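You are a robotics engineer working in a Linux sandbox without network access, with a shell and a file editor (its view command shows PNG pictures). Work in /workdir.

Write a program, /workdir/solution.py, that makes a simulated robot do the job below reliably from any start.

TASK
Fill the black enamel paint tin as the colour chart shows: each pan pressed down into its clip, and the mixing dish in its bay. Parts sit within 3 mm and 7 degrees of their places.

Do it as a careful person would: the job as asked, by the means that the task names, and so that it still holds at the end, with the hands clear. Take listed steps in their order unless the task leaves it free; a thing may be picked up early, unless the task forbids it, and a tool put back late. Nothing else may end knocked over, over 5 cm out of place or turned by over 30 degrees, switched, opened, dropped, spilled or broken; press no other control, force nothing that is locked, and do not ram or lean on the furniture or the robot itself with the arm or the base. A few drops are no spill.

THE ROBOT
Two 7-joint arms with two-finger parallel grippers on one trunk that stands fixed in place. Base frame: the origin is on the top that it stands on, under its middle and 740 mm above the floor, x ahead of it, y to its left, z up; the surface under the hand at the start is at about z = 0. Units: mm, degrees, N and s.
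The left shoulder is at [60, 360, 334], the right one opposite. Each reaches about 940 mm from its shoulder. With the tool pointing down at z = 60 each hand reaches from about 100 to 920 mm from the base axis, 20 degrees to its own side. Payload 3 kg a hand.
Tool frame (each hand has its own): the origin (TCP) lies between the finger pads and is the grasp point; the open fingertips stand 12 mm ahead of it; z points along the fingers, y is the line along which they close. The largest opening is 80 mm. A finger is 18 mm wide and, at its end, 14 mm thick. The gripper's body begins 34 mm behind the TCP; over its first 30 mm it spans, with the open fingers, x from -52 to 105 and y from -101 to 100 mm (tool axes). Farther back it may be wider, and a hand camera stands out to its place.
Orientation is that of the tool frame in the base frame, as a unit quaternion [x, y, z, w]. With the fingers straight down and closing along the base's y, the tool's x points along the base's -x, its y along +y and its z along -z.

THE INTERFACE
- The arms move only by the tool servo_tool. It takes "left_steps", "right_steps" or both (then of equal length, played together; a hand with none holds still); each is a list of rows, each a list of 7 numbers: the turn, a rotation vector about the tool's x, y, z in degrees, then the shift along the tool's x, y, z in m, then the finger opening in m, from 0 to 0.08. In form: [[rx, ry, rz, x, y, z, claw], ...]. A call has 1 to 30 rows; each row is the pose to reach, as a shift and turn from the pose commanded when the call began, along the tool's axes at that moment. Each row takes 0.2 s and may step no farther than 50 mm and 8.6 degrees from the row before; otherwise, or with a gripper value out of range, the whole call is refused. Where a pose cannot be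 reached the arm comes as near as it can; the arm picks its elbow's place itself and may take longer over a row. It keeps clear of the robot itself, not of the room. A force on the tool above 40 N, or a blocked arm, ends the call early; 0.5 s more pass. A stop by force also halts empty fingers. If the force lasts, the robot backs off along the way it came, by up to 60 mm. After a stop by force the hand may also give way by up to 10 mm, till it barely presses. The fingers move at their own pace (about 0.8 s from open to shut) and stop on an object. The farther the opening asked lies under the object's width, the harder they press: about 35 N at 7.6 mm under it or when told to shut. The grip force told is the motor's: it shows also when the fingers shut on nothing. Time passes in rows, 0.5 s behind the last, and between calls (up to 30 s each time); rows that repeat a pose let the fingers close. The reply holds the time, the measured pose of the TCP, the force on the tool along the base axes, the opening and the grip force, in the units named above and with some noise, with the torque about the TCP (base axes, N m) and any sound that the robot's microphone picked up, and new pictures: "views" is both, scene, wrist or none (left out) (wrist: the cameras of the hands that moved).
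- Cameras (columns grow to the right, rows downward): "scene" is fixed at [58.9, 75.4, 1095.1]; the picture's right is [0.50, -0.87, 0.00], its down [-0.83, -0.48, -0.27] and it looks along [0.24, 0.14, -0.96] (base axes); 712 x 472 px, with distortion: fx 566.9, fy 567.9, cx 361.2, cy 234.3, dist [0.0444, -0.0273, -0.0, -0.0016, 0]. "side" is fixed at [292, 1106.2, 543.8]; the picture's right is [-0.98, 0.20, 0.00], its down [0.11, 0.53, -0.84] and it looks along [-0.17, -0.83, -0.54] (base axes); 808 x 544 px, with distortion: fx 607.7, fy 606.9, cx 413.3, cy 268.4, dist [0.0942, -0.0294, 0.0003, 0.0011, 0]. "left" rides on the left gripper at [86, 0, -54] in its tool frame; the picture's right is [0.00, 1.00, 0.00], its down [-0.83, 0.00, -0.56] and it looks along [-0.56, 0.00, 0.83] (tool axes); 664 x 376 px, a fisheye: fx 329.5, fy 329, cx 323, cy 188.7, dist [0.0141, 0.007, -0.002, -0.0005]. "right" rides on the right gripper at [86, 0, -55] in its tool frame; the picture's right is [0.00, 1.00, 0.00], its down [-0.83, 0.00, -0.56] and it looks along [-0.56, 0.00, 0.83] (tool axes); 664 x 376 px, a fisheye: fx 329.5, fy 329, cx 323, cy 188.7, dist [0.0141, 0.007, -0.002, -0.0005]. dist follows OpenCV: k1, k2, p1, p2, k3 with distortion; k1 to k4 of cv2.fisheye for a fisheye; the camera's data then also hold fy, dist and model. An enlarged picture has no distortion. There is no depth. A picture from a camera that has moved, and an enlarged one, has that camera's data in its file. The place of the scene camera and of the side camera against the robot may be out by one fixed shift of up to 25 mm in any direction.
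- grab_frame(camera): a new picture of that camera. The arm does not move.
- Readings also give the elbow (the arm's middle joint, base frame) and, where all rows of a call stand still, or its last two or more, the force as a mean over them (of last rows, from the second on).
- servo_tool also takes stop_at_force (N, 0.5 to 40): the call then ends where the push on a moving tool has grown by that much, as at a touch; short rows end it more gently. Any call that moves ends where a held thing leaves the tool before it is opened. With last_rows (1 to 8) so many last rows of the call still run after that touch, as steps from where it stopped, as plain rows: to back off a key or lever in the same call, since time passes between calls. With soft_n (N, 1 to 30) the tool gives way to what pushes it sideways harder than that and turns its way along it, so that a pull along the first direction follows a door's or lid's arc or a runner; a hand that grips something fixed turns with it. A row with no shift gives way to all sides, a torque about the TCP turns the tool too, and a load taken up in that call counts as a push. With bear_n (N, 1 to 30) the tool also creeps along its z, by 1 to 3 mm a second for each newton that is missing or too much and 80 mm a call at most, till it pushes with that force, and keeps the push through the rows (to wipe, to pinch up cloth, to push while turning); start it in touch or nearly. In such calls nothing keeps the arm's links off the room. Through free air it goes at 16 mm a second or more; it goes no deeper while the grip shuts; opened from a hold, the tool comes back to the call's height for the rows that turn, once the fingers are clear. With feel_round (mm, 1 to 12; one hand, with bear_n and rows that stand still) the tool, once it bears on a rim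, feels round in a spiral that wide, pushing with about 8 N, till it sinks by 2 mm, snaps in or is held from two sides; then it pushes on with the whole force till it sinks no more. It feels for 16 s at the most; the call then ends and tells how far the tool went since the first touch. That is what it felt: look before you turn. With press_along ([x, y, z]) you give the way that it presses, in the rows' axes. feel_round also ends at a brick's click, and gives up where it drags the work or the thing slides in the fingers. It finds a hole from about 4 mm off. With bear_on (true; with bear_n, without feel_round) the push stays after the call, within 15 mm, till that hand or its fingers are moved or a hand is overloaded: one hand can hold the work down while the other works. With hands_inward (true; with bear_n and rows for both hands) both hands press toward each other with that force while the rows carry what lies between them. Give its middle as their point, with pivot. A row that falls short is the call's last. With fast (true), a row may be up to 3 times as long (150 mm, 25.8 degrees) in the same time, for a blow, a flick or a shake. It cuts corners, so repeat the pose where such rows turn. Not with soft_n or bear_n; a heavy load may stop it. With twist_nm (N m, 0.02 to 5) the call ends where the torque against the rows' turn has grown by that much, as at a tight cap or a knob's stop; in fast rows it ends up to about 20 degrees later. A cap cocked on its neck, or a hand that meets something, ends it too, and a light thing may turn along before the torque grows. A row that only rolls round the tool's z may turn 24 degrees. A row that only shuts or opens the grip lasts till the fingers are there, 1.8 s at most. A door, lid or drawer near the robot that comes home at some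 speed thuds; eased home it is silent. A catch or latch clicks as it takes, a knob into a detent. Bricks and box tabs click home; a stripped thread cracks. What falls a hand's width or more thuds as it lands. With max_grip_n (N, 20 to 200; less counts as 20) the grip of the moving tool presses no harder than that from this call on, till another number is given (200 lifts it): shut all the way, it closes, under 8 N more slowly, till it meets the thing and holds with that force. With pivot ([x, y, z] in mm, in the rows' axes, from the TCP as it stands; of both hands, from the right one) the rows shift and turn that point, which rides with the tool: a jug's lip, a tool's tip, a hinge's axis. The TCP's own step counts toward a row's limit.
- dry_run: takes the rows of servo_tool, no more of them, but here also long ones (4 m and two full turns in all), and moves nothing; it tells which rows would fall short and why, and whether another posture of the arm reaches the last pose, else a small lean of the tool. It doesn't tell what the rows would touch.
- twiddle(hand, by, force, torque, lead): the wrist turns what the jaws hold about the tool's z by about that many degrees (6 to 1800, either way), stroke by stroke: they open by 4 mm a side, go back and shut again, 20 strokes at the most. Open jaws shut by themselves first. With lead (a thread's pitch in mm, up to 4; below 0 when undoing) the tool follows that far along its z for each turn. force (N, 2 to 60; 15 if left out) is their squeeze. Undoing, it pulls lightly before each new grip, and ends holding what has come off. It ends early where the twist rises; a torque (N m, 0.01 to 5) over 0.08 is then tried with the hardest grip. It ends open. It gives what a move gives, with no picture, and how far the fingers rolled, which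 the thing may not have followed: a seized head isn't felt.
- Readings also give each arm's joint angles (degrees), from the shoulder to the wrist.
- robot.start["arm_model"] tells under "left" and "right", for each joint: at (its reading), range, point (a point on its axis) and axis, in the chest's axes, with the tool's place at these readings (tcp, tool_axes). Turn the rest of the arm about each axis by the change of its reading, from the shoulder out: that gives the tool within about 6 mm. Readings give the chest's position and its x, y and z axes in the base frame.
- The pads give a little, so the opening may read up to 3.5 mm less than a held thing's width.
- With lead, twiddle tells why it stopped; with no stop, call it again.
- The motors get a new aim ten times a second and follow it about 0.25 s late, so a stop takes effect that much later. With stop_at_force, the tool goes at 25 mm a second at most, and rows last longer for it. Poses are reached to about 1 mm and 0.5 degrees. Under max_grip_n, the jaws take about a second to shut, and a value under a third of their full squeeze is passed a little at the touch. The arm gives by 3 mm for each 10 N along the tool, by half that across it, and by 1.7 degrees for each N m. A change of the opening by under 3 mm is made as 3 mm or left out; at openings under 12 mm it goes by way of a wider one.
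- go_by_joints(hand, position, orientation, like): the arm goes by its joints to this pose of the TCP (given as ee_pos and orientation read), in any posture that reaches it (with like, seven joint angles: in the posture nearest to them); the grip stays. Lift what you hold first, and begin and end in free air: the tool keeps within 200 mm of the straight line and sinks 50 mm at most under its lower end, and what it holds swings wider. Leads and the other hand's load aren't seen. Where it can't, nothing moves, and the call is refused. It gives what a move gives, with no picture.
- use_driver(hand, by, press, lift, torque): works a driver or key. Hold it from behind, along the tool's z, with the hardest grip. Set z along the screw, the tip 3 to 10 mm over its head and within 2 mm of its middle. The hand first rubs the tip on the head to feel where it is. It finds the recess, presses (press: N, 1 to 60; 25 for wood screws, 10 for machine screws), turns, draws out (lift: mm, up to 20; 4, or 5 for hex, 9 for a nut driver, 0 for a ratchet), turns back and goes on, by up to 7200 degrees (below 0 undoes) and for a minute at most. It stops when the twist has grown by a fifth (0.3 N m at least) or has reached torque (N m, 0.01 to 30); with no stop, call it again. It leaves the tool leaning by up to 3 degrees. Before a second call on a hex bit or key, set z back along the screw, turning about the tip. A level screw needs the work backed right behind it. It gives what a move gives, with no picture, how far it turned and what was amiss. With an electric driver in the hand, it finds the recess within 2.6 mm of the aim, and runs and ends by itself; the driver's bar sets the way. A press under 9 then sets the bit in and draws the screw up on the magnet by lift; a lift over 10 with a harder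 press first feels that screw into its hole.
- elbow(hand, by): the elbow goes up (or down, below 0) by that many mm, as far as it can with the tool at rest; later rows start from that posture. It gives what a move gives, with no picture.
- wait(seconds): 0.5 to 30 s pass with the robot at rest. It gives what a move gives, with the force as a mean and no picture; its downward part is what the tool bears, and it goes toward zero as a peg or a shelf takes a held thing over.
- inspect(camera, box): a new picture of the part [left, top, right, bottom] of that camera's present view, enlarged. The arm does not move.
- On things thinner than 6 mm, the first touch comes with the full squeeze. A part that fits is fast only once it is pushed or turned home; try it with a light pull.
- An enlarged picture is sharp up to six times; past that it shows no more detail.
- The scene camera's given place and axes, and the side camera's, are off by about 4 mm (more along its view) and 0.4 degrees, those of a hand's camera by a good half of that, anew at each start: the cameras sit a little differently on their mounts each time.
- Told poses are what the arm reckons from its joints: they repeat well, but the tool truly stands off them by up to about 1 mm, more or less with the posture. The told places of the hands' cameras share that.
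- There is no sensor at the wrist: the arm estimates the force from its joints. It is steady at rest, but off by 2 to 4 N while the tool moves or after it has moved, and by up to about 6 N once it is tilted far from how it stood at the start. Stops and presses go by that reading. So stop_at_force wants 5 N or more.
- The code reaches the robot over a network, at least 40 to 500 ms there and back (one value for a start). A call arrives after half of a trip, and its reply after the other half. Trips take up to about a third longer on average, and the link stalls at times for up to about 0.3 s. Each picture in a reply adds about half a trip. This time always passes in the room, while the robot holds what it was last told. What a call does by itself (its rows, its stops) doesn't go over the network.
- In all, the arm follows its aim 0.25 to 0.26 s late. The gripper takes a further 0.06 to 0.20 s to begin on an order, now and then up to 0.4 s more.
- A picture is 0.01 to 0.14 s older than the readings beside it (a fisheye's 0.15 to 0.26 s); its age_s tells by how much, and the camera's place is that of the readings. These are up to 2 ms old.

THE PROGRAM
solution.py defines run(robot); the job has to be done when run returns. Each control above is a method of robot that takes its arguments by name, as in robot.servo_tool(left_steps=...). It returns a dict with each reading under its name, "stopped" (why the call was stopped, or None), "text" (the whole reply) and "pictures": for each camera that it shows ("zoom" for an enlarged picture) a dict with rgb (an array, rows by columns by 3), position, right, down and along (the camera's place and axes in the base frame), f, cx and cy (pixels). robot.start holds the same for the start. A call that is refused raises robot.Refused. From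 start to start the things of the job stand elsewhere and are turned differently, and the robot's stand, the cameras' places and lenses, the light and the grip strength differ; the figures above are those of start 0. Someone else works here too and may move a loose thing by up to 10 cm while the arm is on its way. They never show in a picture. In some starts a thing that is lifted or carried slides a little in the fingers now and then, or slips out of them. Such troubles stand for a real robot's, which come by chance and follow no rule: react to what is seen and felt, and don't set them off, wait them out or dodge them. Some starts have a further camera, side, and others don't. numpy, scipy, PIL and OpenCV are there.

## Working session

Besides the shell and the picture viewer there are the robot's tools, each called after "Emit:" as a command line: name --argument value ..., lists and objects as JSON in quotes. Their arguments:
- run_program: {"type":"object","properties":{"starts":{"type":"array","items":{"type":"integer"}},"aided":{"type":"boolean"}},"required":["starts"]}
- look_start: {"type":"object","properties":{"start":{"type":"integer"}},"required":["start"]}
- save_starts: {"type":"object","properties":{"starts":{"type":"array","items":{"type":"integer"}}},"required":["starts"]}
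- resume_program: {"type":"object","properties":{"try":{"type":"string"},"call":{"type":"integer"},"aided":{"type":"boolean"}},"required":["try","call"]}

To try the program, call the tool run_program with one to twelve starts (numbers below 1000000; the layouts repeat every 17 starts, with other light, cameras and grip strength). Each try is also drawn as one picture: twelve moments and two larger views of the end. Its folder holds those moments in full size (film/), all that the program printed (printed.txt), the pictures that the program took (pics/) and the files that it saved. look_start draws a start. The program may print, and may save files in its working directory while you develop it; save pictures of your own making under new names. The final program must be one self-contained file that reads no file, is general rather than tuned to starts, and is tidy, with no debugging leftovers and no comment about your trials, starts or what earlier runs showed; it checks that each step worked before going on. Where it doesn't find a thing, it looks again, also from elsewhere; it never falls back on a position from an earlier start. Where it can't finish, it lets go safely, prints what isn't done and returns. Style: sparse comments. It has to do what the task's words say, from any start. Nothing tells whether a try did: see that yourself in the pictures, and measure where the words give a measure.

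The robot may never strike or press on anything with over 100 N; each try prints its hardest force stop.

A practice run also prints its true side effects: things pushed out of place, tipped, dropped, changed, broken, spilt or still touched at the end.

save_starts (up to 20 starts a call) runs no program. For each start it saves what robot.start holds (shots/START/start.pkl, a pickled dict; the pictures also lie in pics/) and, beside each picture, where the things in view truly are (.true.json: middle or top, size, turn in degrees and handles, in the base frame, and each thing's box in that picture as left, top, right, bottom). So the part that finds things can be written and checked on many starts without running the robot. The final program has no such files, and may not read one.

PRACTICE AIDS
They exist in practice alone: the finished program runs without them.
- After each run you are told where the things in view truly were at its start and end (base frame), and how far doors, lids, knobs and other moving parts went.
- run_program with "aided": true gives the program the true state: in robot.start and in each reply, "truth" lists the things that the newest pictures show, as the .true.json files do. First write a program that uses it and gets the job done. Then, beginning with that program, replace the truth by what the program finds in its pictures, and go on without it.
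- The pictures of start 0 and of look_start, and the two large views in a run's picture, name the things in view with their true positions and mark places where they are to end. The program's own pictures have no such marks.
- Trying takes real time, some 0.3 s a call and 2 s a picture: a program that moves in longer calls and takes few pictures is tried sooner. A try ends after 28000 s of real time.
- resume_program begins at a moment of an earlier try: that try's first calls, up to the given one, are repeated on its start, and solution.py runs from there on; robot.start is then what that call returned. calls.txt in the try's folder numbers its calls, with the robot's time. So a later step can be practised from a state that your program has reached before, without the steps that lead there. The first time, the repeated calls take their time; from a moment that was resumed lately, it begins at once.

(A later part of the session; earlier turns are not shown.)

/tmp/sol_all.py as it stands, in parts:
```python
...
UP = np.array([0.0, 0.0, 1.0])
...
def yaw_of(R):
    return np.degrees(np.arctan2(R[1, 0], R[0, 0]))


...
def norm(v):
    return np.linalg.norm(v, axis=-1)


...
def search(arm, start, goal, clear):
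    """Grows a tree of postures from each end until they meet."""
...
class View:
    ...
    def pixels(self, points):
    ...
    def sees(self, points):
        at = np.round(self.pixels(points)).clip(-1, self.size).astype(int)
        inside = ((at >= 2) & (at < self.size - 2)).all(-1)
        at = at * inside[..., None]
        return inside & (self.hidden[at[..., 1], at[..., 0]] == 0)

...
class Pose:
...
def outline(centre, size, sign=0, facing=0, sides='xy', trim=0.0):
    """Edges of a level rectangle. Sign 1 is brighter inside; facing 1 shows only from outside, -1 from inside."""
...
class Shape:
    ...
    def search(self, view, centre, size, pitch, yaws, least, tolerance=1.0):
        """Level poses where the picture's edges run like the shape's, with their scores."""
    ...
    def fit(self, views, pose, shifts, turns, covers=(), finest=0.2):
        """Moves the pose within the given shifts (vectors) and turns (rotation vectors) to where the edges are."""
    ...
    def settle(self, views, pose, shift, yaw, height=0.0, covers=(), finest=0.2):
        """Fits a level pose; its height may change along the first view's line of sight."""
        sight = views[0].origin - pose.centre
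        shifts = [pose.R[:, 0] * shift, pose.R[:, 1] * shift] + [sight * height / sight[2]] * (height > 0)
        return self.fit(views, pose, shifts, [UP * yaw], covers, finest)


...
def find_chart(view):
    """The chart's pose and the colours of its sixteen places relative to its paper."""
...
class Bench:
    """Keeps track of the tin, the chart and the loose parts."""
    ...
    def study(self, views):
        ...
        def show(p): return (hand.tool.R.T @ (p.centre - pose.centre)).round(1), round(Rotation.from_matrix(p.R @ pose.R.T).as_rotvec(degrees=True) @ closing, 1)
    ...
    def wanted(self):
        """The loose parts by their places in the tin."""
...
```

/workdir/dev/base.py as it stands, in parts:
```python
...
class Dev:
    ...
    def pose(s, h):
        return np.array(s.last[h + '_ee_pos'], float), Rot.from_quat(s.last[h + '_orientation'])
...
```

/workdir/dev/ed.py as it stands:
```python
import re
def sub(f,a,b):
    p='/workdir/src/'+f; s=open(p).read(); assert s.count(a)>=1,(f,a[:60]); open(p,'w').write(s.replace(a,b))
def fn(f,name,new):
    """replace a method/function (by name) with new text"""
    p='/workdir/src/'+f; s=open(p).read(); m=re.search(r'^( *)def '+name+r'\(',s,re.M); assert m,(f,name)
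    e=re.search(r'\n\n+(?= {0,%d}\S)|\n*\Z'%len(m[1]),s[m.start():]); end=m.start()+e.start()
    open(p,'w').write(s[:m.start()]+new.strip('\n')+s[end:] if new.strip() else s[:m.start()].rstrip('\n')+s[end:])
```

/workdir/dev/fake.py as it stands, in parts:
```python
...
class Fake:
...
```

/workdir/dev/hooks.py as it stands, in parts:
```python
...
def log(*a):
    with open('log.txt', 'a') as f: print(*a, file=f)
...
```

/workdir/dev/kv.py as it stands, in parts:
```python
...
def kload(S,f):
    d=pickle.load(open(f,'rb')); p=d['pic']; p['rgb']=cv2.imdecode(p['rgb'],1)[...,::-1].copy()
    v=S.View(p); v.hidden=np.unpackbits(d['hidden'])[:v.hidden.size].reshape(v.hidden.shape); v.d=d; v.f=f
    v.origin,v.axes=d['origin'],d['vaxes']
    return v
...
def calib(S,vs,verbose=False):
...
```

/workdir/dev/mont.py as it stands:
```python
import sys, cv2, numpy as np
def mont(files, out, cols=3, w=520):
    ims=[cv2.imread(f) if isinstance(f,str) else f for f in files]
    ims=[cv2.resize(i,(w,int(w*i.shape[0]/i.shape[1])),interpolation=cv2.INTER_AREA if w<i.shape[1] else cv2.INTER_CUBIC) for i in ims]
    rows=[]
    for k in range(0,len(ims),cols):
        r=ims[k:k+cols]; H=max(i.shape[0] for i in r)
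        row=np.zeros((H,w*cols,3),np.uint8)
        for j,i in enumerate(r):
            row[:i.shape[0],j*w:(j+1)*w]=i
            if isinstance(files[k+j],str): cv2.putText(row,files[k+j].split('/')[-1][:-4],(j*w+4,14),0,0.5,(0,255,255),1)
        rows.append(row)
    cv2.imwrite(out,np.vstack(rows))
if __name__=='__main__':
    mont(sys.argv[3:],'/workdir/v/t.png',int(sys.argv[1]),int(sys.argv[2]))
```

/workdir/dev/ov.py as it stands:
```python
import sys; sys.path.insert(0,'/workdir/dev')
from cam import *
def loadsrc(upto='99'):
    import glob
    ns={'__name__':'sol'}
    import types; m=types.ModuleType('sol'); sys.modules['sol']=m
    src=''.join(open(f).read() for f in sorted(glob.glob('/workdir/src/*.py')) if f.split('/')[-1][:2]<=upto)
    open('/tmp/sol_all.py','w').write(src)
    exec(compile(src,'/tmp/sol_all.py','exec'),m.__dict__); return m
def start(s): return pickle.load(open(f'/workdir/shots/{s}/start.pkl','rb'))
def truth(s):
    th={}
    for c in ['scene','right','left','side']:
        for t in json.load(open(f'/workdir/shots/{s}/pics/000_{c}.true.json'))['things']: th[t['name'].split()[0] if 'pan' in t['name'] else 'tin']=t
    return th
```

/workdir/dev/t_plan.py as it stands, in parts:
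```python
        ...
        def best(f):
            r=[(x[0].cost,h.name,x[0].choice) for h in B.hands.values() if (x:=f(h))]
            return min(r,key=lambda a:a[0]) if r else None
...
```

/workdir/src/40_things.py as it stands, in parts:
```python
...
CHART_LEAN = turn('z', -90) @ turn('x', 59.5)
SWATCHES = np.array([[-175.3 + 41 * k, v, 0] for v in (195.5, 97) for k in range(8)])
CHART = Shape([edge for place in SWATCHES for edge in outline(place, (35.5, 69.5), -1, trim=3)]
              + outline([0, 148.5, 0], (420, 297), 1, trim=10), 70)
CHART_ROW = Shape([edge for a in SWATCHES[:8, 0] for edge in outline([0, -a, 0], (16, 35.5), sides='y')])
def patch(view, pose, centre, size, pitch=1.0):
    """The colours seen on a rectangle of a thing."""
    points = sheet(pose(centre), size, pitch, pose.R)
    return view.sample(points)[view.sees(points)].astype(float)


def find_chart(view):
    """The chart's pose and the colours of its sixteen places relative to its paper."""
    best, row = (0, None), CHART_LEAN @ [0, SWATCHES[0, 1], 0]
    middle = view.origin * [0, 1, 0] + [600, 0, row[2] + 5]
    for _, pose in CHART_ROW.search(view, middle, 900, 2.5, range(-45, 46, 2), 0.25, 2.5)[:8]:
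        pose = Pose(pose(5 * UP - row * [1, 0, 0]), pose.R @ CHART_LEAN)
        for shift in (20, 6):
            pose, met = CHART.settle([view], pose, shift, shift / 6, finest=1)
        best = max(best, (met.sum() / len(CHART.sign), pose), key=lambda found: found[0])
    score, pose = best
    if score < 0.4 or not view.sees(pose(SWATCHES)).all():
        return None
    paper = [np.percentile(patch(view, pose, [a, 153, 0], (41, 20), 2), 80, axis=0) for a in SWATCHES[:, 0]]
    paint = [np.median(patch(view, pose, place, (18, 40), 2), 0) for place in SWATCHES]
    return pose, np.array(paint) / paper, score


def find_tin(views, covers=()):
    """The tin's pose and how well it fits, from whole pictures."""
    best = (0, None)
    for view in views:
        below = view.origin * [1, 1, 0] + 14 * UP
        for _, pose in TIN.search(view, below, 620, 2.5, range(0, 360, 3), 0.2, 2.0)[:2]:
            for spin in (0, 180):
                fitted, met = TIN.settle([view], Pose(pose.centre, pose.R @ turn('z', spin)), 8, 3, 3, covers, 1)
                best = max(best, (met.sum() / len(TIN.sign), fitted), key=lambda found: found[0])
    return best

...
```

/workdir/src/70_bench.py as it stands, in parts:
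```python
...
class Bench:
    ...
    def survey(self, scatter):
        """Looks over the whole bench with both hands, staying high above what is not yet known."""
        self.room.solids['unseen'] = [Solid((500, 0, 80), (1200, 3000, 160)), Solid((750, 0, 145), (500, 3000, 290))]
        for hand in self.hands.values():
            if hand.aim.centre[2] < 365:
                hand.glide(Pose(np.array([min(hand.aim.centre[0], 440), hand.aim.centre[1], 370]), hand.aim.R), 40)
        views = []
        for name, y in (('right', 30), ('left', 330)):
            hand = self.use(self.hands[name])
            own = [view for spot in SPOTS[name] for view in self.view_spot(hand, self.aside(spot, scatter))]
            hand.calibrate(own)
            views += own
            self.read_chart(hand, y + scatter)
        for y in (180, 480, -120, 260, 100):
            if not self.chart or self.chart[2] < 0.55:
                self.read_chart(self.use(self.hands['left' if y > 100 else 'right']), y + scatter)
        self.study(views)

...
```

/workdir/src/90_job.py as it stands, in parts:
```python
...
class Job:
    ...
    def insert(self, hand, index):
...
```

```bash
cd /workdir && cat dev/t_study.py dev/t_map.py dev/fake.py; ls /tmp/bench*; ls runs | tail -30; cat dev/ins.py
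```

```text
import sys,time; sys.path.insert(0,'dev')
from kv import *
from fake import Fake
from multiprocessing import Pool
cv2.setNumThreads(1)
np.set_printoptions(suppress=True,linewidth=200)
S=loadsrc('70'); charts=pickle.load(open('/tmp/charts.pkl','rb'))
ORDER='lemon orange scarlet rose violet cobalt sky teal lime forest ochre sienna maroon grey black white dish'.split()
def job(s):
    out=[]; S.log=lambda *a: out.append(' '.join(map(str,a))) if a[0].strip() else None
    vs=kall(S,f'009_start{s}'); th=truth(s); calib(S,vs); t=time.time()
    B=S.Bench(Fake(S,s))
    for v in vs: B.room.joints=v.d['joints']; v.hide(B.room.robot_balls())
    c=charts[s]; B.chart=(S.Pose(*c[:2]),c[2],1)
    B.study(vs[:-1]); w=B.wanted()
    err={ORDER[k]:(p.pose.centre+6*S.UP-th[ORDER[k]]['centre']).round() .tolist() for k,p in w.items() if ORDER[k] in th}
    print(s,round(time.time()-t),out,len(w),'dish',[p.pose.centre.round() for p in B.loose if p.colour is None],{k:e for k,e in err.items() if S.norm(np.array(e))>3.5},flush=True)
    pickle.dump(dict(tin=B.tin,chart=B.chart,loose=B.loose,rims=B.clutter.rims,tops=B.clutter.tops),open(f'/tmp/bench{s}.pkl','wb'))
with Pool(2) as P: R=P.map(job,eval(sys.argv[1]) if len(sys.argv)>1 else (0,1,2,3,6,7,9,11,14,16))
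import sys; sys.path.insert(0,'dev')
from t_plan import *
def draw(B,x0=-100,x1=700,y0=-500,y1=850,k=0.9):
    xs,ys=np.arange(x1,x0,-1/k),np.arange(y1,y0,-1/k); G=np.stack([*np.meshgrid(xs,ys,indexing='ij'),np.full((len(xs),len(ys)),6.)],-1)
    im=np.full((*G.shape[:2],3),235,np.uint8); c=B.clutter.cells(G)
    im[B.is_inside(G)]=(215,235,215)
    t=B.clutter.tops[c]; im[t>0]=np.stack([200-t[t>0]/2]*3,-1)*[1,.8,1]; im[B.clutter.rims[c]]=(40,120,200)
    for key,sol in B.room.solids.items():
        for s in sol:
            m=s.distance(G)<0
            if key=='bases': im[m&(s.distance(G)>-1.5)]=(0,0,255)
            else: im[m]=(255*np.clip(key.colour[::-1],0,1)*.85 if key.colour is not None else (255,0,255)) if isinstance(key,S.Part) else (130,130,130)
    return im
if __name__=='__main__':
    ims=[]
    for s in eval(sys.argv[1]):
        im=draw(bench(s)); cv2.putText(im,str(s),(5,40),0,1.3,(0,0,0),2); ims.append(im)
    mont(ims,'/workdir/v/t.png',2,int(sys.argv[2]) if len(sys.argv)>2 else 900)
# kinematic stand-in for the robot, to try planning offline
import sys; sys.path.insert(0,'/workdir/dev')
from ov import *
from scipy.spatial.transform import Rotation
class Fake:
    class Refused(Exception): pass
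    def __init__(s,S,n):
        s.start=start(n); s.S=S; s.r=dict(s.start); s.r['stopped']=None
        s.arms={h:S.Arm(h,s.start['arm_model'][h],np.array(s.start['chest position'])) for h in ('left','right')}
    def set(s,h,q):
        p,R=s.arms[h].tool(np.array(q,float)); s.r[h+'_ee_pos']=p[0]; s.r[h+'_orientation']=Rotation.from_matrix(R[0]).as_quat(); s.r[h+'_joint angles']=list(q); return s.r
    def go_by_joints(s,hand,position,orientation,like): return s.set(hand,like)
    def servo_tool(s,**k):
        for h in s.arms:
            if h+'_steps' in k:
                row=np.array(k[h+'_steps'][-1]); R=Rotation.from_quat(s.r[h+'_orientation']).as_matrix()
                q,ok=s.arms[h].solve((s.r[h+'_ee_pos']+R@row[3:6]*1000)[None],(R@Rotation.from_rotvec(row[:3],degrees=True).as_matrix())[None],[s.r[h+'_joint angles']],40,.3); s.set(h,q[0])
        return s.r
    def grab_frame(s,camera): return s.r
    def inspect(s,camera,box): return {'pictures':{'zoom':s.r['pictures'][camera]}}
if __name__=='__main__':
    import types,time; m=types.ModuleType('sol'); sys.modules['sol']=m; exec(open('/workdir/solution.py').read(),m.__dict__)
    m.keep=lambda *a:None; m.log=lambda *a: print(*a) if a[0]!='hop' else None
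    t=time.time(); m.run(Fake(m,int(sys.argv[1]))); print(time.time()-t)
/tmp/bench0.pkl
/tmp/bench1.pkl
/tmp/bench11.pkl
/tmp/bench14.pkl
/tmp/bench16.pkl
/tmp/bench2.pkl
/tmp/bench3.pkl
/tmp/bench6.pkl
/tmp/bench7.pkl
/tmp/bench9.pkl
011_start14
011_start6
011_start7
011_start9
012_start0
013_start0
014_start0
014_start14
014_start6
014_start9
016_start1
016_start10
016_start11
016_start12
016_start13
016_start14
016_start15
016_start2
016_start3
016_start4
016_start5
016_start8
017_start0
017_start1
017_start2
017_start3
017_start4
017_start5
017_start6
017_start7
import sys,re,glob,numpy as np
rows=[]
for f in sorted(glob.glob(f'/workdir/runs/{sys.argv[1]}_start*/log.txt')):
    cur=None
    for l in open(f):
        if l.startswith('== direct'):
            m=re.match(r'== direct (\d+) (\w+) Grasp\(spin=(-?\d+), lean=(-?\d+)',l); cur=dict(s=f.split('start')[1].split('/')[0],i=int(m[1]),h=m[2][0],lean=int(m[4]),ev=[]); rows.append(cur)
        elif l.startswith('=='): cur=None
        elif cur is not None:
            m=re.match(r'(seat|press) (\d+) \[(.*?)\]',l)
            if m: cur['ev'].append((m[1][0]+m[2],float(m[3].split()[2])))
            if 'SLID' in l: cur['ev'].append(('SLID',0))
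            if l.startswith('TROUBLE'): cur['ev'].append(('T:'+l[8:30].strip(),0))
first=lambda r,k:next((v for n,v in r['ev'] if n.startswith(k)),None)
for k in ('s8','s20','p'):
    v=[x for r in rows if r['i']<16 and (x:=first(r,k)) is not None]
    if v: print(k,len(v),np.percentile(v,[0,2,10,25,50,75,90,98,100]).round(1))
print('dish',[first(r,'s8') for r in rows if r['i']==16])
for r in rows:
    if any(n=='SLID' or (n[0]=='s' and v>3.6) or (n[0]=='p' and v>1.0) for n,v in r['ev']): print(r['s'],r['i'],r['h'],r['lean'],' '.join(f'{n}:{v:.1f}' if v else n for n,v in r['ev']))
```

```bash
cd /workdir && cat > dev/t_study2.py <<'E'
import sys,time; sys.path.insert(0,'dev')
from kv import *
from fake import Fake
from multiprocessing import Pool
cv2.setNumThreads(1)
np.set_printoptions(suppress=True,linewidth=200)
S=loadsrc('70')
ORDER='lemon orange scarlet rose violet cobalt sky teal lime forest ochre sienna maroon grey black white dish'.split()
def survey_views(S,run):
    n=0
    for l in open(f'/workdir/runs/{run}/log.txt'):
        if l.startswith('picture'): n+=1
        if l.startswith('find tin'): break
    vs=[kload(S,f'/workdir/runs/{run}/k{k:03d}.pkl') for k in range(1,n+1)]
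    pairs=[];charts=[];i=0
    while i<n:
        if i+1<n and vs[i+1].fisheye is None: pairs+=vs[i:i+2]; i+=2
        else: charts.append(vs[i]); i+=1
    calib(S,vs); return pairs,charts
def job(s):
    out=[]; S.log=lambda *a: out.append(' '.join(map(str,a))) if a[0].strip() else None
    vs,cs=survey_views(S,f'{RUN}_start{s}'); th=truth(s%17); t=time.time()
    B=S.Bench(Fake(S,s%17))
    B.chart=max([c for v in cs if (c:=S.find_chart(v))],key=lambda c:c[2])
    B.study(vs); w=B.wanted()
    err={ORDER[k]:(p.pose.centre+6*S.UP-th[ORDER[k]]['centre']).round() .tolist() for k,p in w.items() if ORDER[k] in th}
    print(s,round(time.time()-t),out,len(w),'dish',[p.pose.centre.round() for p in B.loose if p.colour is None],{k:e for k,e in err.items() if S.norm(np.array(e))>3.5},flush=True)
    pickle.dump(dict(tin=B.tin,chart=B.chart,loose=B.loose,rims=B.clutter.rims,tops=B.clutter.tops),open(f'/tmp/bench{s}.pkl','wb'))
if __name__=='__main__':
    RUN=sys.argv[1]
    with Pool(2) as P: R=P.map(job,eval(sys.argv[2]),1)
E
python3 dev/t_study2.py 016 "(4,5,8,10,12,13,15)"; mkdir -p benches; cp /tmp/bench*.pkl benches/; python3 dev/t_map.py "(12,11)" 900
```

```text
4 36 ['find tin 0.54 [360.4  15.2   0.3]', 'TIN [361.1  17.    0. ] 6.5'] 17 dish [array([ 381., -181.,    5.])] {}
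5 37 ['find tin 0.59 [307.4 156.3   2.7]', 'TIN [307.7 157.    0. ] -85.1'] 17 dish [array([ 378., -103.,    6.])] {}
8 36 ['find tin 0.63 [270.5 160.4   1.5]', 'TIN [270.1 161.4   0. ] -90.3'] 17 dish [array([496., -51.,  -1.])] {}
10 36 ['find tin 0.68 [294.3 260.    1.4]', 'TIN [294.9 261.2   0. ] -93.8'] 17 dish [array([376., -19.,   5.])] {}
12 36 ['find tin 0.57 [270.7 261.9   1.5]', 'TIN [273.6 262.2   0. ] -82.7'] 17 dish [array([375.,  -2.,   5.])] {'scarlet': [-1.0, -4.0, 0.0], 'sky': [-3.0, -2.0, 0.0], 'maroon': [-4.0, 0.0, 0.0]}
13 36 ['find tin 0.68 [277.9 142.2   2.4]', 'TIN [278.3 146.2   0. ] -89.3'] 17 dish [array([ 376., -103.,    5.])] {}
15 25 ['find tin 0.57 [362.5 202.3   0.3]', 'TIN [359.6 199.2   0. ] 163.8'] 16 dish [array([ 375., -120.,    6.])] {'lemon': [160.0, -302.0, 6.0], 'orange': [-28.0, 47.0, 0.0], 'scarlet': [-111.0, 484.0, 0.0], 'rose': [-24.0, -855.0, 0.0], 'violet': [-95.0, 787.0, 0.0], 'cobalt': [-100.0, -171.0, 0.0], 'sky': [124.0, 219.0, 0.0], 'teal': [220.0, -375.0, 0.0], 'lime': [-17.0, 101.0, 0.0], 'forest': [320.0, 415.0, 0.0], 'ochre': [4.0, -567.0, 0.0], 'sienna': [65.0, -35.0, 0.0], 'maroon': [-155.0, 567.0, 0.0], 'grey': [-211.0, -481.0, -0.0]}
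```

View /workdir/v/t.png

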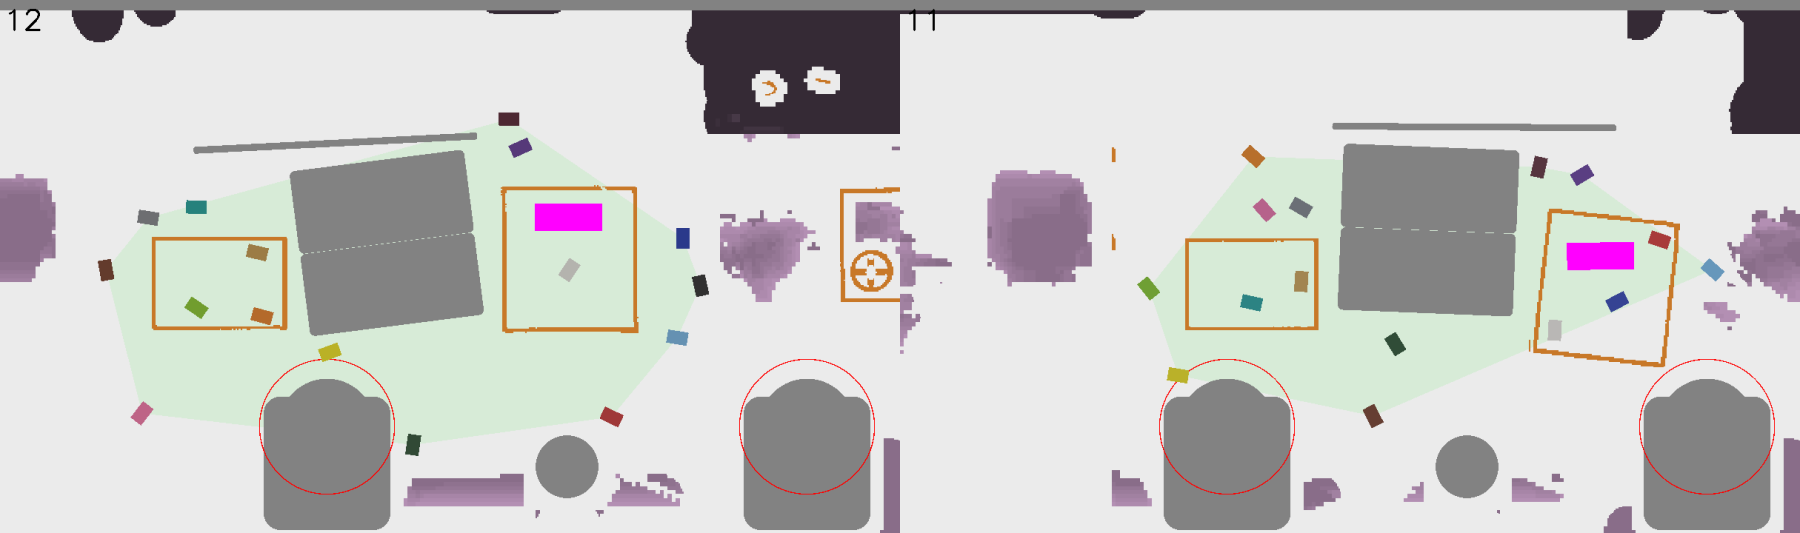

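```bash
cd /workdir && grep -E "TIN|chart|lens" runs/016_start15/log.txt runs/016_start4/log.txt | head; python3 - <<'E'
import sys; sys.path.insert(0,'dev')
from ov import *
for s in (4,15):
    th=truth(s); print(s,{k:v['centre'][:2] for k,v in th.items()}, th['tin'])
E
grep "== " runs/016_start15/log.txt | cut -c1-120 | head -20; python3 dev/t_map.py "(4,15)" 900
```

```text
runs/016_start15/log.txt:lens right [ 0.18  0.68 -1.14]
runs/016_start15/log.txt:chart (array([529.,  79.,  -2.]), np.float64(0.55))
runs/016_start15/log.txt:lens left [ 2.1  -0.52  2.08]
runs/016_start15/log.txt:chart (array([520.,  80.,   6.]), np.float64(0.67))
runs/016_start15/log.txt:TIN [359.7 199.2   0. ] 163.8
runs/016_start4/log.txt:lens right [-2.84 -1.5   3.  ]
runs/016_start4/log.txt:chart (array([529.,  44.,  -1.]), np.float64(0.61))
runs/016_start4/log.txt:lens left [-1.34 -1.15  5.95]
runs/016_start4/log.txt:chart (array([531.,  44.,  -1.]), np.float64(0.44))
runs/016_start4/log.txt:TIN [360.9  17.    0. ] 6.6
4 {'tin': [363.0, 17.0], 'lemon': [477.0, 325.0], 'orange': [110.0, 222.0], 'scarlet': [310.0, -278.0], 'rose': [397.0, 467.0], 'violet': [369.0, -392.0], 'cobalt': [243.0, -180.0], 'sky': [469.0, -130.0], 'teal': [317.0, 238.0], 'lime': [264.0, 344.0], 'forest': [178.0, -153.0], 'ochre': [423.0, 312.0], 'sienna': [410.0, 387.0], 'maroon': [319.0, -229.0], 'grey': [250.0, 492.0], 'black': [147.0, 145.0]} {'name': 'black enamel paint tin', 'centre': [363.0, 17.0, 11.0], 'size': [264.0, 124.0, 21.0], 'yaw': 7.0, 'tilt': 0, 'foot_top_z': [0.0, 21.0], 'box': [396, 238, 569, 299]}
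15 {'tin': [359.0, 200.0], 'lemon': [122.0, 250.0], 'orange': [150.0, 202.0], 'scarlet': [261.0, -283.0], 'rose': [287.0, 571.0], 'violet': [383.0, -216.0], 'cobalt': [484.0, -45.0], 'sky': [361.0, -266.0], 'teal': [142.0, 108.0], 'lime': [467.0, 388.0], 'forest': [148.0, -26.0], 'ochre': [145.0, 541.0], 'sienna': [81.0, 576.0], 'maroon': [237.0, 8.0], 'grey': [449.0, 488.0], 'black': [83.0, -153.0]} {'name': 'black enamel paint tin', 'centre': [359.0, 200.0, 11.0], 'size': [264.0, 124.0, 21.0], 'yaw': 164.0, 'tilt': 0, 'foot_top_z': [0.0, 21.0], 'box': [183, 278, 342, 321]}
== direct 2 left Grasp(spin=180, lean=0, shift=0, depth=5.2) 8 [ 262.7 -283.6    0. ]
== direct 3 left Grasp(spin=0, lean=10, shift=0, depth=5.2) 9 [287.9 570.6   0. ]
== direct 4 left Grasp(spin=0, lean=10, shift=0, depth=5.2) 19 [ 383.7 -216.5    0. ]
== direct 5 left Grasp(spin=180, lean=0, shift=0, depth=5.2) 10 [485.1 -46.9   0. ]
== direct 6 left Grasp(spin=0, lean=10, shift=0, depth=5.2) 9 [ 362.5 -266.9    0. ]
== direct 8 left Grasp(spin=180, lean=0, shift=0, depth=5.2) 3 [468.2 389.1   0. ]
== direct 9 left Grasp(spin=180, lean=0, shift=0, depth=5.2) 3 [149.4 -26.    0. ]
== direct 13 left Grasp(spin=0, lean=10, shift=0, depth=5.2) 5 [450.4 488.5   0. ]
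== direct 14 left Grasp(spin=0, lean=10, shift=0, depth=5.2) 10 [  84.6 -152.5    0. ]
== direct 15 left Grasp(spin=180, lean=10, shift=0, depth=5.2) 13 [281.6 -51.6   6. ]
== direct 1 right Grasp(spin=180, lean=10, shift=0, depth=5.2) 8 [149.9 200.6   0. ]
== direct 7 right Grasp(spin=0, lean=0, shift=0, depth=5.2) 5 [142.9 107.7   0. ]
== direct 12 right Grasp(spin=0, lean=20, shift=0, depth=5.2) 10 [237.6   7.   -0. ]
== direct 10 left Grasp(spin=0, lean=30, shift=0, depth=5.2) 20 [145.7 540.7   0. ]
== direct 11 left Grasp(spin=0, lean=40, shift=0, depth=5.2) 19 [ 82.4 575.2   0. ]
== stage 0 right Grasp(spin=90, lean=-20, shift=-4, depth=5.2) 22 [122.3 248.8   0. ] [160. 230.   0.]
== stage 0 right Grasp(spin=270, lean=50, shift=4, depth=5.2) 25 [122.8 249.    0. ] [160. 230.   0.]
== direct 0 right Grasp(spin=0, lean=30, shift=0, depth=5.2) 16 [160.4 230.1  -0.2]
== direct 16 right Grasp(spin=0, lean=10, shift=0, depth=5.2) 3 [ 374.8 -119.5    5.9]
```

View /workdir/v/t.png

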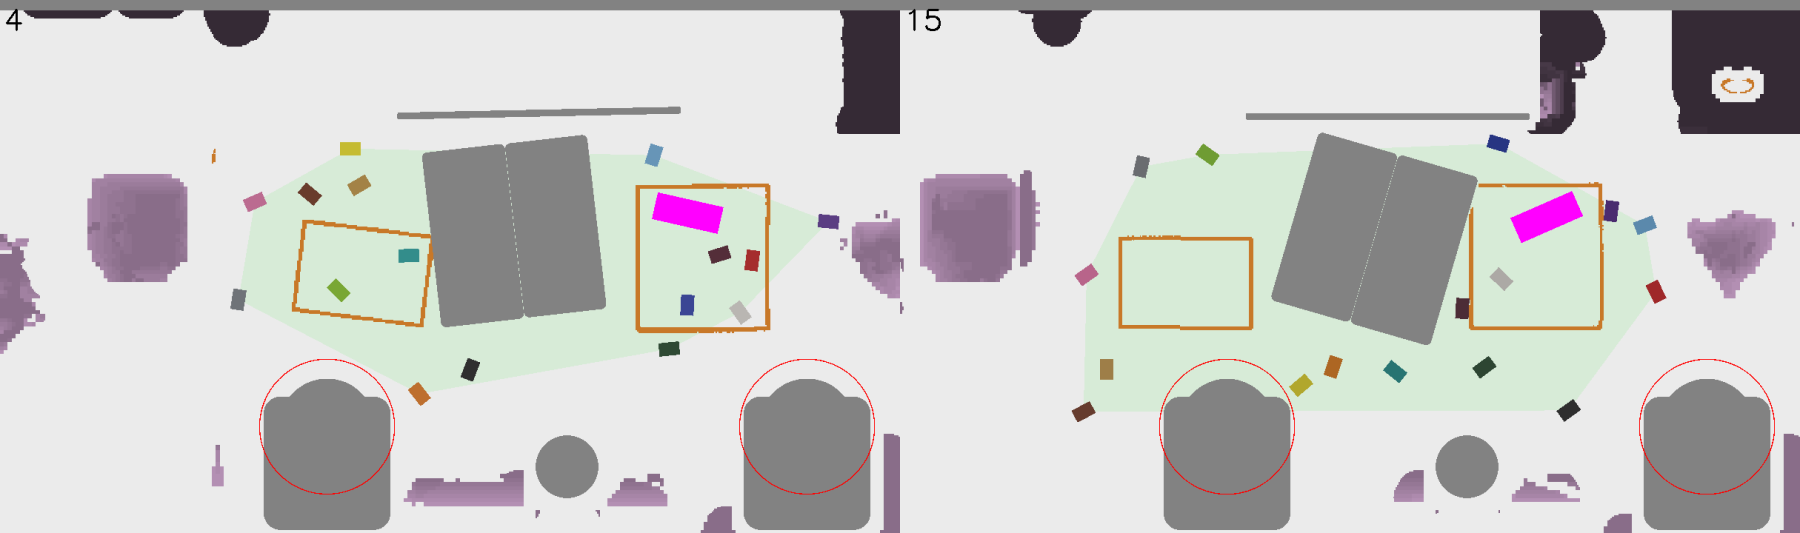

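```bash
cd /workdir && cat > /tmp/e.py <<'E'
import sys; sys.path.insert(0,'dev')
from t_study2 import *
S.log=lambda *a:None
vs,cs=survey_views(S,'016_start15')
ims=[]
for v in cs:
    c=S.find_chart(v); print(c and (c[0].centre.round(),round(S.yaw_of(c[0].R),1),round(c[2],2)))
    im=show(v).copy()
    if c:
        print(c[1].round(2)[[0,1,7,8,15]])
        for p in v.pixels(c[0](S.SWATCHES)): cv2.circle(im,tuple(np.int32(p).tolist()),2,(0,0,255),-1)
    ims.append(im)
mont(ims,'/workdir/v/t.png',2,800)
E
python3 /tmp/e.py
```

```text
(array([526.,  38.,   3.]), np.float64(-88.4), np.float64(0.54))
[[1.06 0.6  0.16]
 [0.94 0.2  0.21]
 [0.99 0.99 1.02]
 [0.19 0.38 0.24]
 [0.91 0.91 0.93]]
(array([522., 119.,   0.]), np.float64(-90.0), np.float64(0.55))
[[0.76 0.75 0.75]
 [1.06 1.03 0.18]
 [0.52 0.82 1.1 ]
 [0.59 0.61 0.62]
 [0.19 0.2  0.21]]
```

View /workdir/v/t.png

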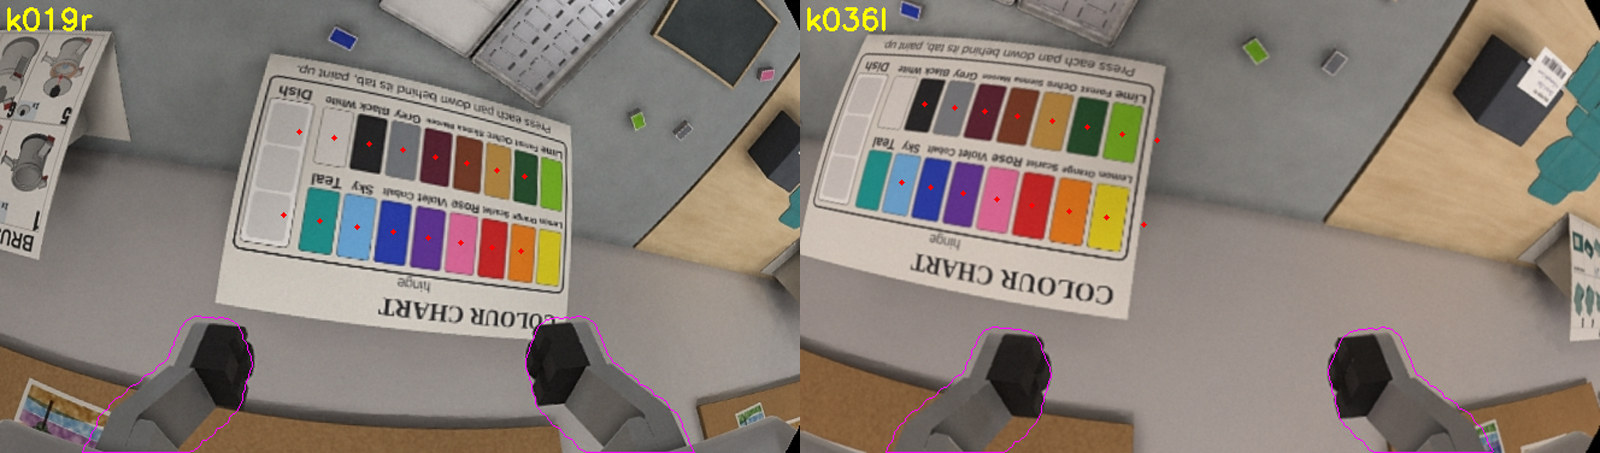

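```bash
cd /workdir && cat > dev/t_chart.py <<'E'
import sys; sys.path.insert(0,'dev')
from t_study2 import *
S.log=lambda *a:None
def chart_views():
    out=[]
    for f in sorted(glob.glob('runs/01[146]_start*/log.txt')):
        run=f.split('/')[1]; n=0
        for l in open(f):
            if l.startswith('picture'): n+=1
            if l.startswith('chart'): out.append((run,n))
    return out
def job(a):
    run,n=a; v=kload(S,f'runs/{run}/k{n:03d}.pkl'); res=[]; rng=np.random.default_rng(n); o=v.origin.copy()
    for k in range(3):
        v.origin=o+rng.normal(size=3)*2*(k>0)
        c=S.find_chart(v); res.append(c and (int(c[0].centre[1]),round(float(c[2]),2),'OK' if c[1][0,2]<.3 and c[1][0,1]>.8 and c[1][14].max()<.3 else 'BAD'))
    if c:
        sc=[]
        for k in (-1,1):
            p=S.Pose(c[0]([41*k,0,0]),c[0].R); p,m=S.CHART.settle([v],p,6,1,finest=1); sc.append(round(float(m.sum()/len(S.CHART.sign)),2))
        res.append(sc)
    print(run[:3],run[9:],v.d['hand'][0],*res,flush=True)
if __name__=='__main__':
    with Pool(2) as P: P.map(job,chart_views(),1)
E
python3 - <<'E'
import sys; sys.path.insert(0,'/workdir/dev')
from ed import *
sub('40_things.py',"""              + outline([0, 148.5, 0], (420, 297), 1, trim=10), 70)""","""              + outline([0, 148.5, 0], (420, 297), 1, trim=10) + outline([0, 136.5, 0], (400, 209), -1, trim=14), 70)
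CHART_ENDS = Shape(outline([0, 148.5, 0], (420, 297), 1, sides='x', trim=10)
                   + outline([0, 136.5, 0], (400, 209), -1, sides='x', trim=14)
                   + outline([0, 136.5, 0], (396, 209), 1, sides='x', trim=14), 50)""")
sub('40_things.py',"""    score, pose = best
    if score < 0.4 or""","""    if best[0] < 0.4:
        return None
    columns = [CHART.settle([view], Pose(best[1]([41 * k, 0, 0]), best[1].R), 8, 1.5, finest=1) for k in range(-3, 4)]
    log([(round(met.sum() / len(CHART.sign),2), round(CHART_ENDS.settle([view], pose, 3, 0.5, finest=1)[1].sum() / len(CHART_ENDS.sign),2)) for pose, met in columns])
    score, pose = max(((met.sum() / len(CHART.sign), pose) for pose, met in columns), key=lambda found: found[0])
    if score < 0.4 or""")
E
sed -i 's/^S.log=lambda \*a:None/S.log=lambda *a:print(" ".join(f"{x:.2f}\/{y:.2f}" for x,y in a[0])) if VERB else None\nVERB=len(sys.argv)>1/' dev/t_chart.py; time python3 dev/t_chart.py
```

```text
011 14 r None None None
011 14 l (382, 0.55, 'OK') (386, 0.45, 'OK') (383, 0.45, 'OK') [0.43, 0.43]
011 6 r (97, 0.44, 'OK') (99, 0.45, 'OK') None
011 6 l (97, 0.62, 'OK') (99, 0.61, 'OK') (97, 0.61, 'OK') [0.53, 0.51]
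011 7 r (60, 0.54, 'OK') (62, 0.5, 'OK') (60, 0.51, 'OK') [0.48, 0.45]
011 7 l (59, 0.53, 'OK') (61, 0.49, 'OK') (59, 0.51, 'OK') [0.49, 0.47]
011 9 r None None None
014 0 r None None None
011 9 l (293, 0.52, 'OK') (295, 0.55, 'OK') (293, 0.55, 'OK') [0.5, 0.48]
014 14 r None None None
014 0 l (305, 0.56, 'OK') (307, 0.56, 'OK') (305, 0.52, 'OK') [0.48, 0.46]
014 14 l None None None
014 14 l (383, 0.46, 'OK') (385, 0.46, 'OK') (383, 0.46, 'OK') [0.44, 0.43]
014 14 l (382, 0.65, 'OK') (383, 0.65, 'OK') (384, 0.65, 'OK') [0.55, 0.53]
014 6 r (97, 0.41, 'OK') (97, 0.47, 'OK') (96, 0.41, 'OK') [0.42, 0.38]
014 9 r None None None
014 6 l (98, 0.63, 'OK') (101, 0.63, 'OK') (98, 0.62, 'OK') [0.54, 0.52]
016 1 r None None None
014 9 l (291, 0.59, 'OK') (294, 0.58, 'OK') (291, 0.58, 'OK') [0.52, 0.49]
016 10 r None None None
016 1 l (262, 0.61, 'OK') (264, 0.59, 'OK') (262, 0.59, 'OK') [0.52, 0.48]
016 10 l (347, 0.59, 'OK') (349, 0.58, 'OK') (347, 0.58, 'OK') [0.53, 0.5]
016 11 r (-12, 0.65, 'OK') (-10, 0.66, 'OK') (-13, 0.66, 'OK') [0.57, 0.53]
016 11 l None None (-10, 0.46, 'OK') [0.47, 0.44]
016 12 r None None None
016 12 l (347, 0.55, 'OK') (349, 0.57, 'OK') (347, 0.57, 'OK') [0.53, 0.49]
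016 13 r None None None
016 14 r None None None
016 13 l (207, 0.63, 'OK') (209, 0.62, 'OK') (207, 0.62, 'OK') [0.54, 0.51]
016 14 l (382, 0.56, 'OK') (384, 0.55, 'OK') (382, 0.55, 'OK') [0.5, 0.47]
016 15 r (78, 0.46, 'OK') (80, 0.44, 'OK') (77, 0.56, 'OK') [0.53, 0.49]
016 15 l (79, 0.63, 'OK') (81, 0.63, 'OK') (79, 0.62, 'OK') [0.55, 0.52]
016 2 r None (105, 0.41, 'OK') None
016 2 l (101, 0.53, 'OK') (104, 0.56, 'OK') (103, 0.66, 'OK') [0.57, 0.53]
016 3 r (-17, 0.59, 'OK') (-16, 0.6, 'OK') (-18, 0.6, 'OK') [0.54, 0.5]
016 3 l None None None
016 4 r (43, 0.53, 'OK') (42, 0.65, 'OK') (42, 0.54, 'OK') [0.5, 0.47]
016 4 l (41, 0.44, 'OK') (43, 0.44, 'OK') (42, 0.47, 'OK') [0.46, 0.45]
016 5 r None (128, 0.46, 'OK') None
016 5 l (126, 0.68, 'OK') (128, 0.67, 'OK') (125, 0.57, 'OK') [0.53, 0.49]
016 8 r None None None
016 8 l (252, 0.66, 'OK') (254, 0.65, 'OK') (251, 0.61, 'OK') [0.53, 0.5]
real	1m45.604s
user	2m51.991s
sys	0m33.887s
```

```bash
cd /workdir && sed -i 's/for k in range(3):/for k in range(1 if VERB else 3):/' dev/t_chart.py && python3 dev/t_chart.py v | grep "/" | cut -c11-62
```

```text
0.43/0.05 0.49/0.03 0.55/0.38 0.46/0.18 0.39/0.16 0.
0.41/0.08 0.44/0.35 0.39/0.15 0.34/0.18 0.30/0.15 0.
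0.44/0.05 0.52/0.04 0.62/0.65 0.50/0.14 0.43/0.14 0.
0.45/0.06 0.49/0.03 0.54/0.51 0.46/0.17 0.39/0.14 0.
0.38/0.06 0.46/0.09 0.53/0.49 0.47/0.17 0.40/0.17 0.
0.41/0.04 0.46/0.04 0.52/0.40 0.45/0.18 0.39/0.16 0.
0.44/0.05 0.50/0.03 0.56/0.41 0.47/0.16 0.41/0.13 0.
0.41/0.04 0.44/0.06 0.46/0.40 0.40/0.19 0.35/0.18 0.
0.47/0.04 0.54/0.02 0.65/0.60 0.52/0.12 0.45/0.13 0.
0.37/0.07 0.39/0.08 0.41/0.43 0.34/0.20 0.31/0.18 0.
0.46/0.05 0.54/0.03 0.63/0.68 0.52/0.15 0.44/0.14 0.
0.44/0.04 0.51/0.02 0.59/0.50 0.48/0.17 0.42/0.11 0.
0.45/0.05 0.51/0.04 0.61/0.64 0.48/0.11 0.41/0.15 0.
0.47/0.06 0.52/0.03 0.59/0.45 0.48/0.14 0.41/0.12 0.
0.48/0.05 0.55/0.05 0.65/0.67 0.51/0.13 0.44/0.15 0.
0.45/0.05 0.50/0.03 0.55/0.46 0.47/0.16 0.40/0.14 0.
0.36/0.06 0.36/0.07 0.39/0.36 0.32/0.17 0.28/0.17 0.
0.47/0.04 0.53/0.03 0.63/0.64 0.50/0.13 0.43/0.14 0.
0.43/0.06 0.49/0.03 0.56/0.40 0.46/0.17 0.40/0.17 0.
0.43/0.06 0.46/0.09 0.46/0.42 0.41/0.17 0.36/0.13 0.
0.47/0.04 0.55/0.03 0.63/0.65 0.51/0.14 0.45/0.14 0.
0.36/0.07 0.36/0.08 0.39/0.51 0.31/0.18 0.27/0.17 0.
0.43/0.04 0.48/0.07 0.53/0.41 0.46/0.14 0.40/0.13 0.
0.47/0.05 0.53/0.03 0.59/0.46 0.49/0.13 0.42/0.14 0.
0.43/0.04 0.48/0.07 0.53/0.46 0.45/0.16 0.39/0.13 0.
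0.33/0.04 0.39/0.06 0.44/0.36 0.42/0.13 0.37/0.13 0.
0.49/0.05 0.56/0.03 0.68/0.68 0.53/0.12 0.46/0.14 0.
0.48/0.05 0.55/0.03 0.66/0.65 0.52/0.14 0.45/0.14 0.
```

```bash
cd /workdir && python3 - <<'E'
import sys; sys.path.insert(0,'/workdir/dev')
from ed import *
sub('40_things.py',""" + outline([0, 136.5, 0], (400, 209), -1, trim=14), 70)
CHART_ENDS""",""", 70)
CHART_ENDS""")
fn('40_things.py','find_chart','''
def find_chart(view):
    """The chart's pose, the colours of its sixteen places relative to its paper, and how well it fits."""
    def fitted(pose, shifts):
        for shift in shifts:
            pose, met = CHART.settle([view], pose, shift, shift / 6, shift / 2, finest=1)
        return met.sum() / len(CHART.sign), pose

    def ends(pose):
        return CHART_ENDS.settle([view], pose, 3, 0.5, finest=1)[1].sum() / len(CHART_ENDS.sign)

    row = CHART_LEAN @ [0, SWATCHES[0, 1], 0]
    middle = view.origin * [0, 1, 0] + [600, 0, row[2] + 5]
    found = [fitted(Pose(pose(5 * UP - row * [1, 0, 0]), pose.R @ CHART_LEAN), (20, 6))
             for _, pose in CHART_ROW.search(view, middle, 900, 2.5, range(-45, 46, 2), 0.25, 2.5)[:8]]
    score, pose = max(found, key=lambda fit: fit[0], default=(0, None))
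    if score < 0.35:
        return None
    # The swatches repeat, so the card's ends must tell which column is which.
    columns = [fitted(Pose(pose([41 * k, 0, 0]), pose.R), (8,)) for k in range(-3, 4)]
    score, pose = max(columns, key=lambda fit: ends(fit[1]))
    if score < 0.42 or ends(pose) < 0.3 or not view.sees(pose(SWATCHES)).all():
        return None
    paper = [np.percentile(patch(view, pose, [a, 153, 0], (41, 20), 2), 80, axis=0) for a in SWATCHES[:, 0]]
    paint = [np.median(patch(view, pose, place, (18, 40), 2), 0) for place in SWATCHES]
    return pose, np.array(paint) / paper, score
''')
E
python3 - <<'E'
s=open('/workdir/dev/t_chart.py').read()
s=s[:s.index("    if c:\n")]+"    if any(res): print(run[:3],run[9:],v.d['hand'][0],*res,c and c[0].centre.round(),flush=True)\n"+s[s.index("if __name__"):]
open('/workdir/dev/t_chart.py','w').write(s)
E
time python3 dev/t_chart.py
```

```text
011 14 l (380, 0.66, 'OK') (382, 0.66, 'OK') (380, 0.66, 'OK') [502. 381.   4.]
011 6 r (94, 0.71, 'OK') (95, 0.71, 'OK') (93, 0.7, 'OK') [531.  93.   7.]
011 6 l (97, 0.72, 'OK') (100, 0.72, 'OK') (97, 0.72, 'OK') [531.  98.   7.]
011 7 r (59, 0.69, 'OK') (60, 0.7, 'OK') (57, 0.7, 'OK') [490.  58.   8.]
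011 7 l (61, 0.7, 'OK') (64, 0.7, 'OK') (61, 0.69, 'OK') [487.  62.   6.]
011 9 l (293, 0.67, 'OK') (295, 0.67, 'OK') (293, 0.67, 'OK') [517. 294.   5.]
014 0 l (304, 0.68, 'OK') (306, 0.68, 'OK') (304, 0.67, 'OK') [516. 305.   5.]
014 14 l (380, 0.66, 'OK') (382, 0.66, 'OK') (380, 0.66, 'OK') [502. 380.   5.]
014 14 l (379, 0.67, 'OK') (381, 0.58, 'OK') (376, 0.55, 'OK') [501. 377.   4.]
014 14 l (381, 0.67, 'OK') (382, 0.67, 'OK') (383, 0.67, 'OK') [499. 384.   7.]
014 6 r (95, 0.71, 'OK') (96, 0.71, 'OK') (93, 0.7, 'OK') [532.  94.   6.]
014 9 r (291, 0.64, 'OK') (291, 0.66, 'OK') None None
014 6 l (97, 0.72, 'OK') (100, 0.72, 'OK') (97, 0.72, 'OK') [530.  98.   7.]
016 1 r None (260, 0.66, 'OK') None None
014 9 l (292, 0.67, 'OK') (294, 0.67, 'OK') (292, 0.67, 'OK') [516. 292.   5.]
016 1 l (261, 0.64, 'OK') (263, 0.64, 'OK') (261, 0.64, 'OK') [497. 262.   5.]
016 10 l (346, 0.7, 'OK') (348, 0.7, 'OK') (346, 0.7, 'OK') [518. 346.   3.]
016 11 r (-12, 0.7, 'OK') (-11, 0.7, 'OK') (-13, 0.7, 'OK') [513. -14.   7.]
016 11 l (-6, 0.63, 'OK') (-4, 0.63, 'OK') (-7, 0.64, 'OK') [515.  -7.   4.]
016 12 l (346, 0.7, 'OK') (349, 0.7, 'OK') (346, 0.7, 'OK') [482. 347.   5.]
016 13 r (207, 0.63, 'OK') (208, 0.63, 'OK') (203, 0.66, 'OK') [487. 204.   6.]
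016 13 l (206, 0.68, 'OK') (208, 0.68, 'OK') (206, 0.68, 'OK') [485. 207.   5.]
016 14 l (380, 0.66, 'OK') (382, 0.65, 'OK') (380, 0.66, 'OK') [502. 380.   5.]
016 15 r (77, 0.71, 'OK') (78, 0.71, 'OK') (76, 0.71, 'OK') [522.  76.   9.]
016 15 l (78, 0.71, 'OK') (81, 0.71, 'OK') (78, 0.71, 'OK') [520.  79.   7.]
016 2 r (101, 0.7, 'OK') (102, 0.7, 'OK') (100, 0.7, 'OK') [480. 100.   8.]
016 2 l (102, 0.69, 'OK') (105, 0.69, 'OK') (102, 0.69, 'OK') [478. 102.   6.]
016 3 r (-17, 0.7, 'OK') (-16, 0.71, 'OK') (-18, 0.7, 'OK') [498. -19.   9.]
016 3 l (-15, 0.56, 'OK') (-13, 0.56, 'OK') (-15, 0.55, 'OK') [501. -15.   3.]
016 4 r (42, 0.7, 'OK') (43, 0.7, 'OK') (41, 0.7, 'OK') [525.  41.   8.]
016 4 l (44, 0.64, 'OK') (46, 0.63, 'OK') (44, 0.65, 'OK') [526.  45.   5.]
016 5 r (125, 0.5, 'OK') (126, 0.64, 'OK') (124, 0.56, 'OK') [529. 124.   3.]
016 5 l (125, 0.7, 'OK') (127, 0.7, 'OK') (125, 0.7, 'OK') [521. 126.   7.]
016 8 r None (251, 0.69, 'OK') None None
016 8 l (252, 0.68, 'OK') (254, 0.68, 'OK') (252, 0.68, 'OK') [472. 252.   5.]
real	4m38.515s
user	8m45.353s
sys	0m26.139s
```

```bash
cd /workdir && sed -i 's/self.chart\[2\] < 0.55/self.chart[2] < 0.6/' src/70_bench.py && grep -h "TROUBLE" runs/01[46]_start*/log.txt | cut -c1-70 | sort | uniq -c | sort -rn; grep -l -i "thud" runs/01[146]_start*/log.txt; python3 dev/ins.py 016; ls runs/016_start4 | grep -v "^k"; grep -n "lost" runs/01[146]_start*/log.txt | head
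```

```text
     43 TROUBLE there is no room for the fingers
     17 TROUBLE the part is not where it was
     14 TROUBLE the place is out of reach
      3 TROUBLE the fingers did not close on the part
      2 TROUBLE there is no way to get there
      2 TROUBLE the pan stands up between the fingers
      1 TROUBLE the left hand was stopped: stopped in row 2 (left hand): the f
      1 TROUBLE something lies in the place
      1 TROUBLE something is in the way
s8 187 [-1.2 -0.6 -0.2 -0.   0.3  1.7  2.8  4.5 10.1]
s20 49 [-0.7 -0.5 -0.4 -0.2  0.   0.4  1.5  3.8  4.2]
p 186 [-0.5 -0.5 -0.3 -0.2  0.   0.1  0.2  0.4  4.1]
dish [0.02, 2.1, None, 4.6, 4.12, -0.5, -0.28, -0.4, -0.38, -0.5, -0.4, -0.28]
1 6 l 10 SLID s8:-0.2 p24:-0.2
1 7 l 10 s8:4.4 s20:0.0 p24:-0.5
10 1 l 10 SLID s8:10.1 T:something lies in the
11 16 l 0 s8:4.6 s8:-0.2
12 6 r -10 s8:3.8 s20:3.8 s8:3.9 s20:-0.8 p24:-0.4
12 14 r -20 SLID s8:3.0 s20:1.6 p24:1.9 p34:2.2 SLID s8:3.4 s20:3.0 p24:0.9
13 16 l 10 s8:4.1 s8:2.0 s8:1.6
14 4 r 0 s8:3.4 s20:3.1 p24:1.4 p34:0.1
15 0 r 30 SLID s8:-1.2 p24:0.1
3 1 l 10 SLID s8:1.1 p24:-0.2
3 12 l 30 SLID s8:-0.9 p24:-0.1
4 10 l 10 SLID s8:1.4 p24:-0.3
4 14 r 0 SLID s8:5.8 s20:1.4 p24:0.0
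4 6 r -20 SLID s8:8.2 s20:0.6 p24:4.1 p34:3.8 SLID s8:8.5 s20:7.0 s8:7.9 s20:7.7 s8:7.3 s20:7.2 s8:7.5 s20:7.2 s8:7.3 s20:-0.1 p24:1.7 p34:1.6
4 4 l 0 SLID s8:1.3 p24:-0.3
4 15 l 0 SLID s8:4.5 s20:4.2 SLID s8:2.6 s20:1.8 p24:0.0
5 8 r -20 s8:3.8 s20:0.2 p24:-0.0
8 13 l 10 SLID s8:-0.8 p24:-0.0
8 5 l 20 s8:3.9 s20:0.9 p24:-0.0
calls.txt
film
film.png
log.txt
pics
printed.txt
solution.py
```

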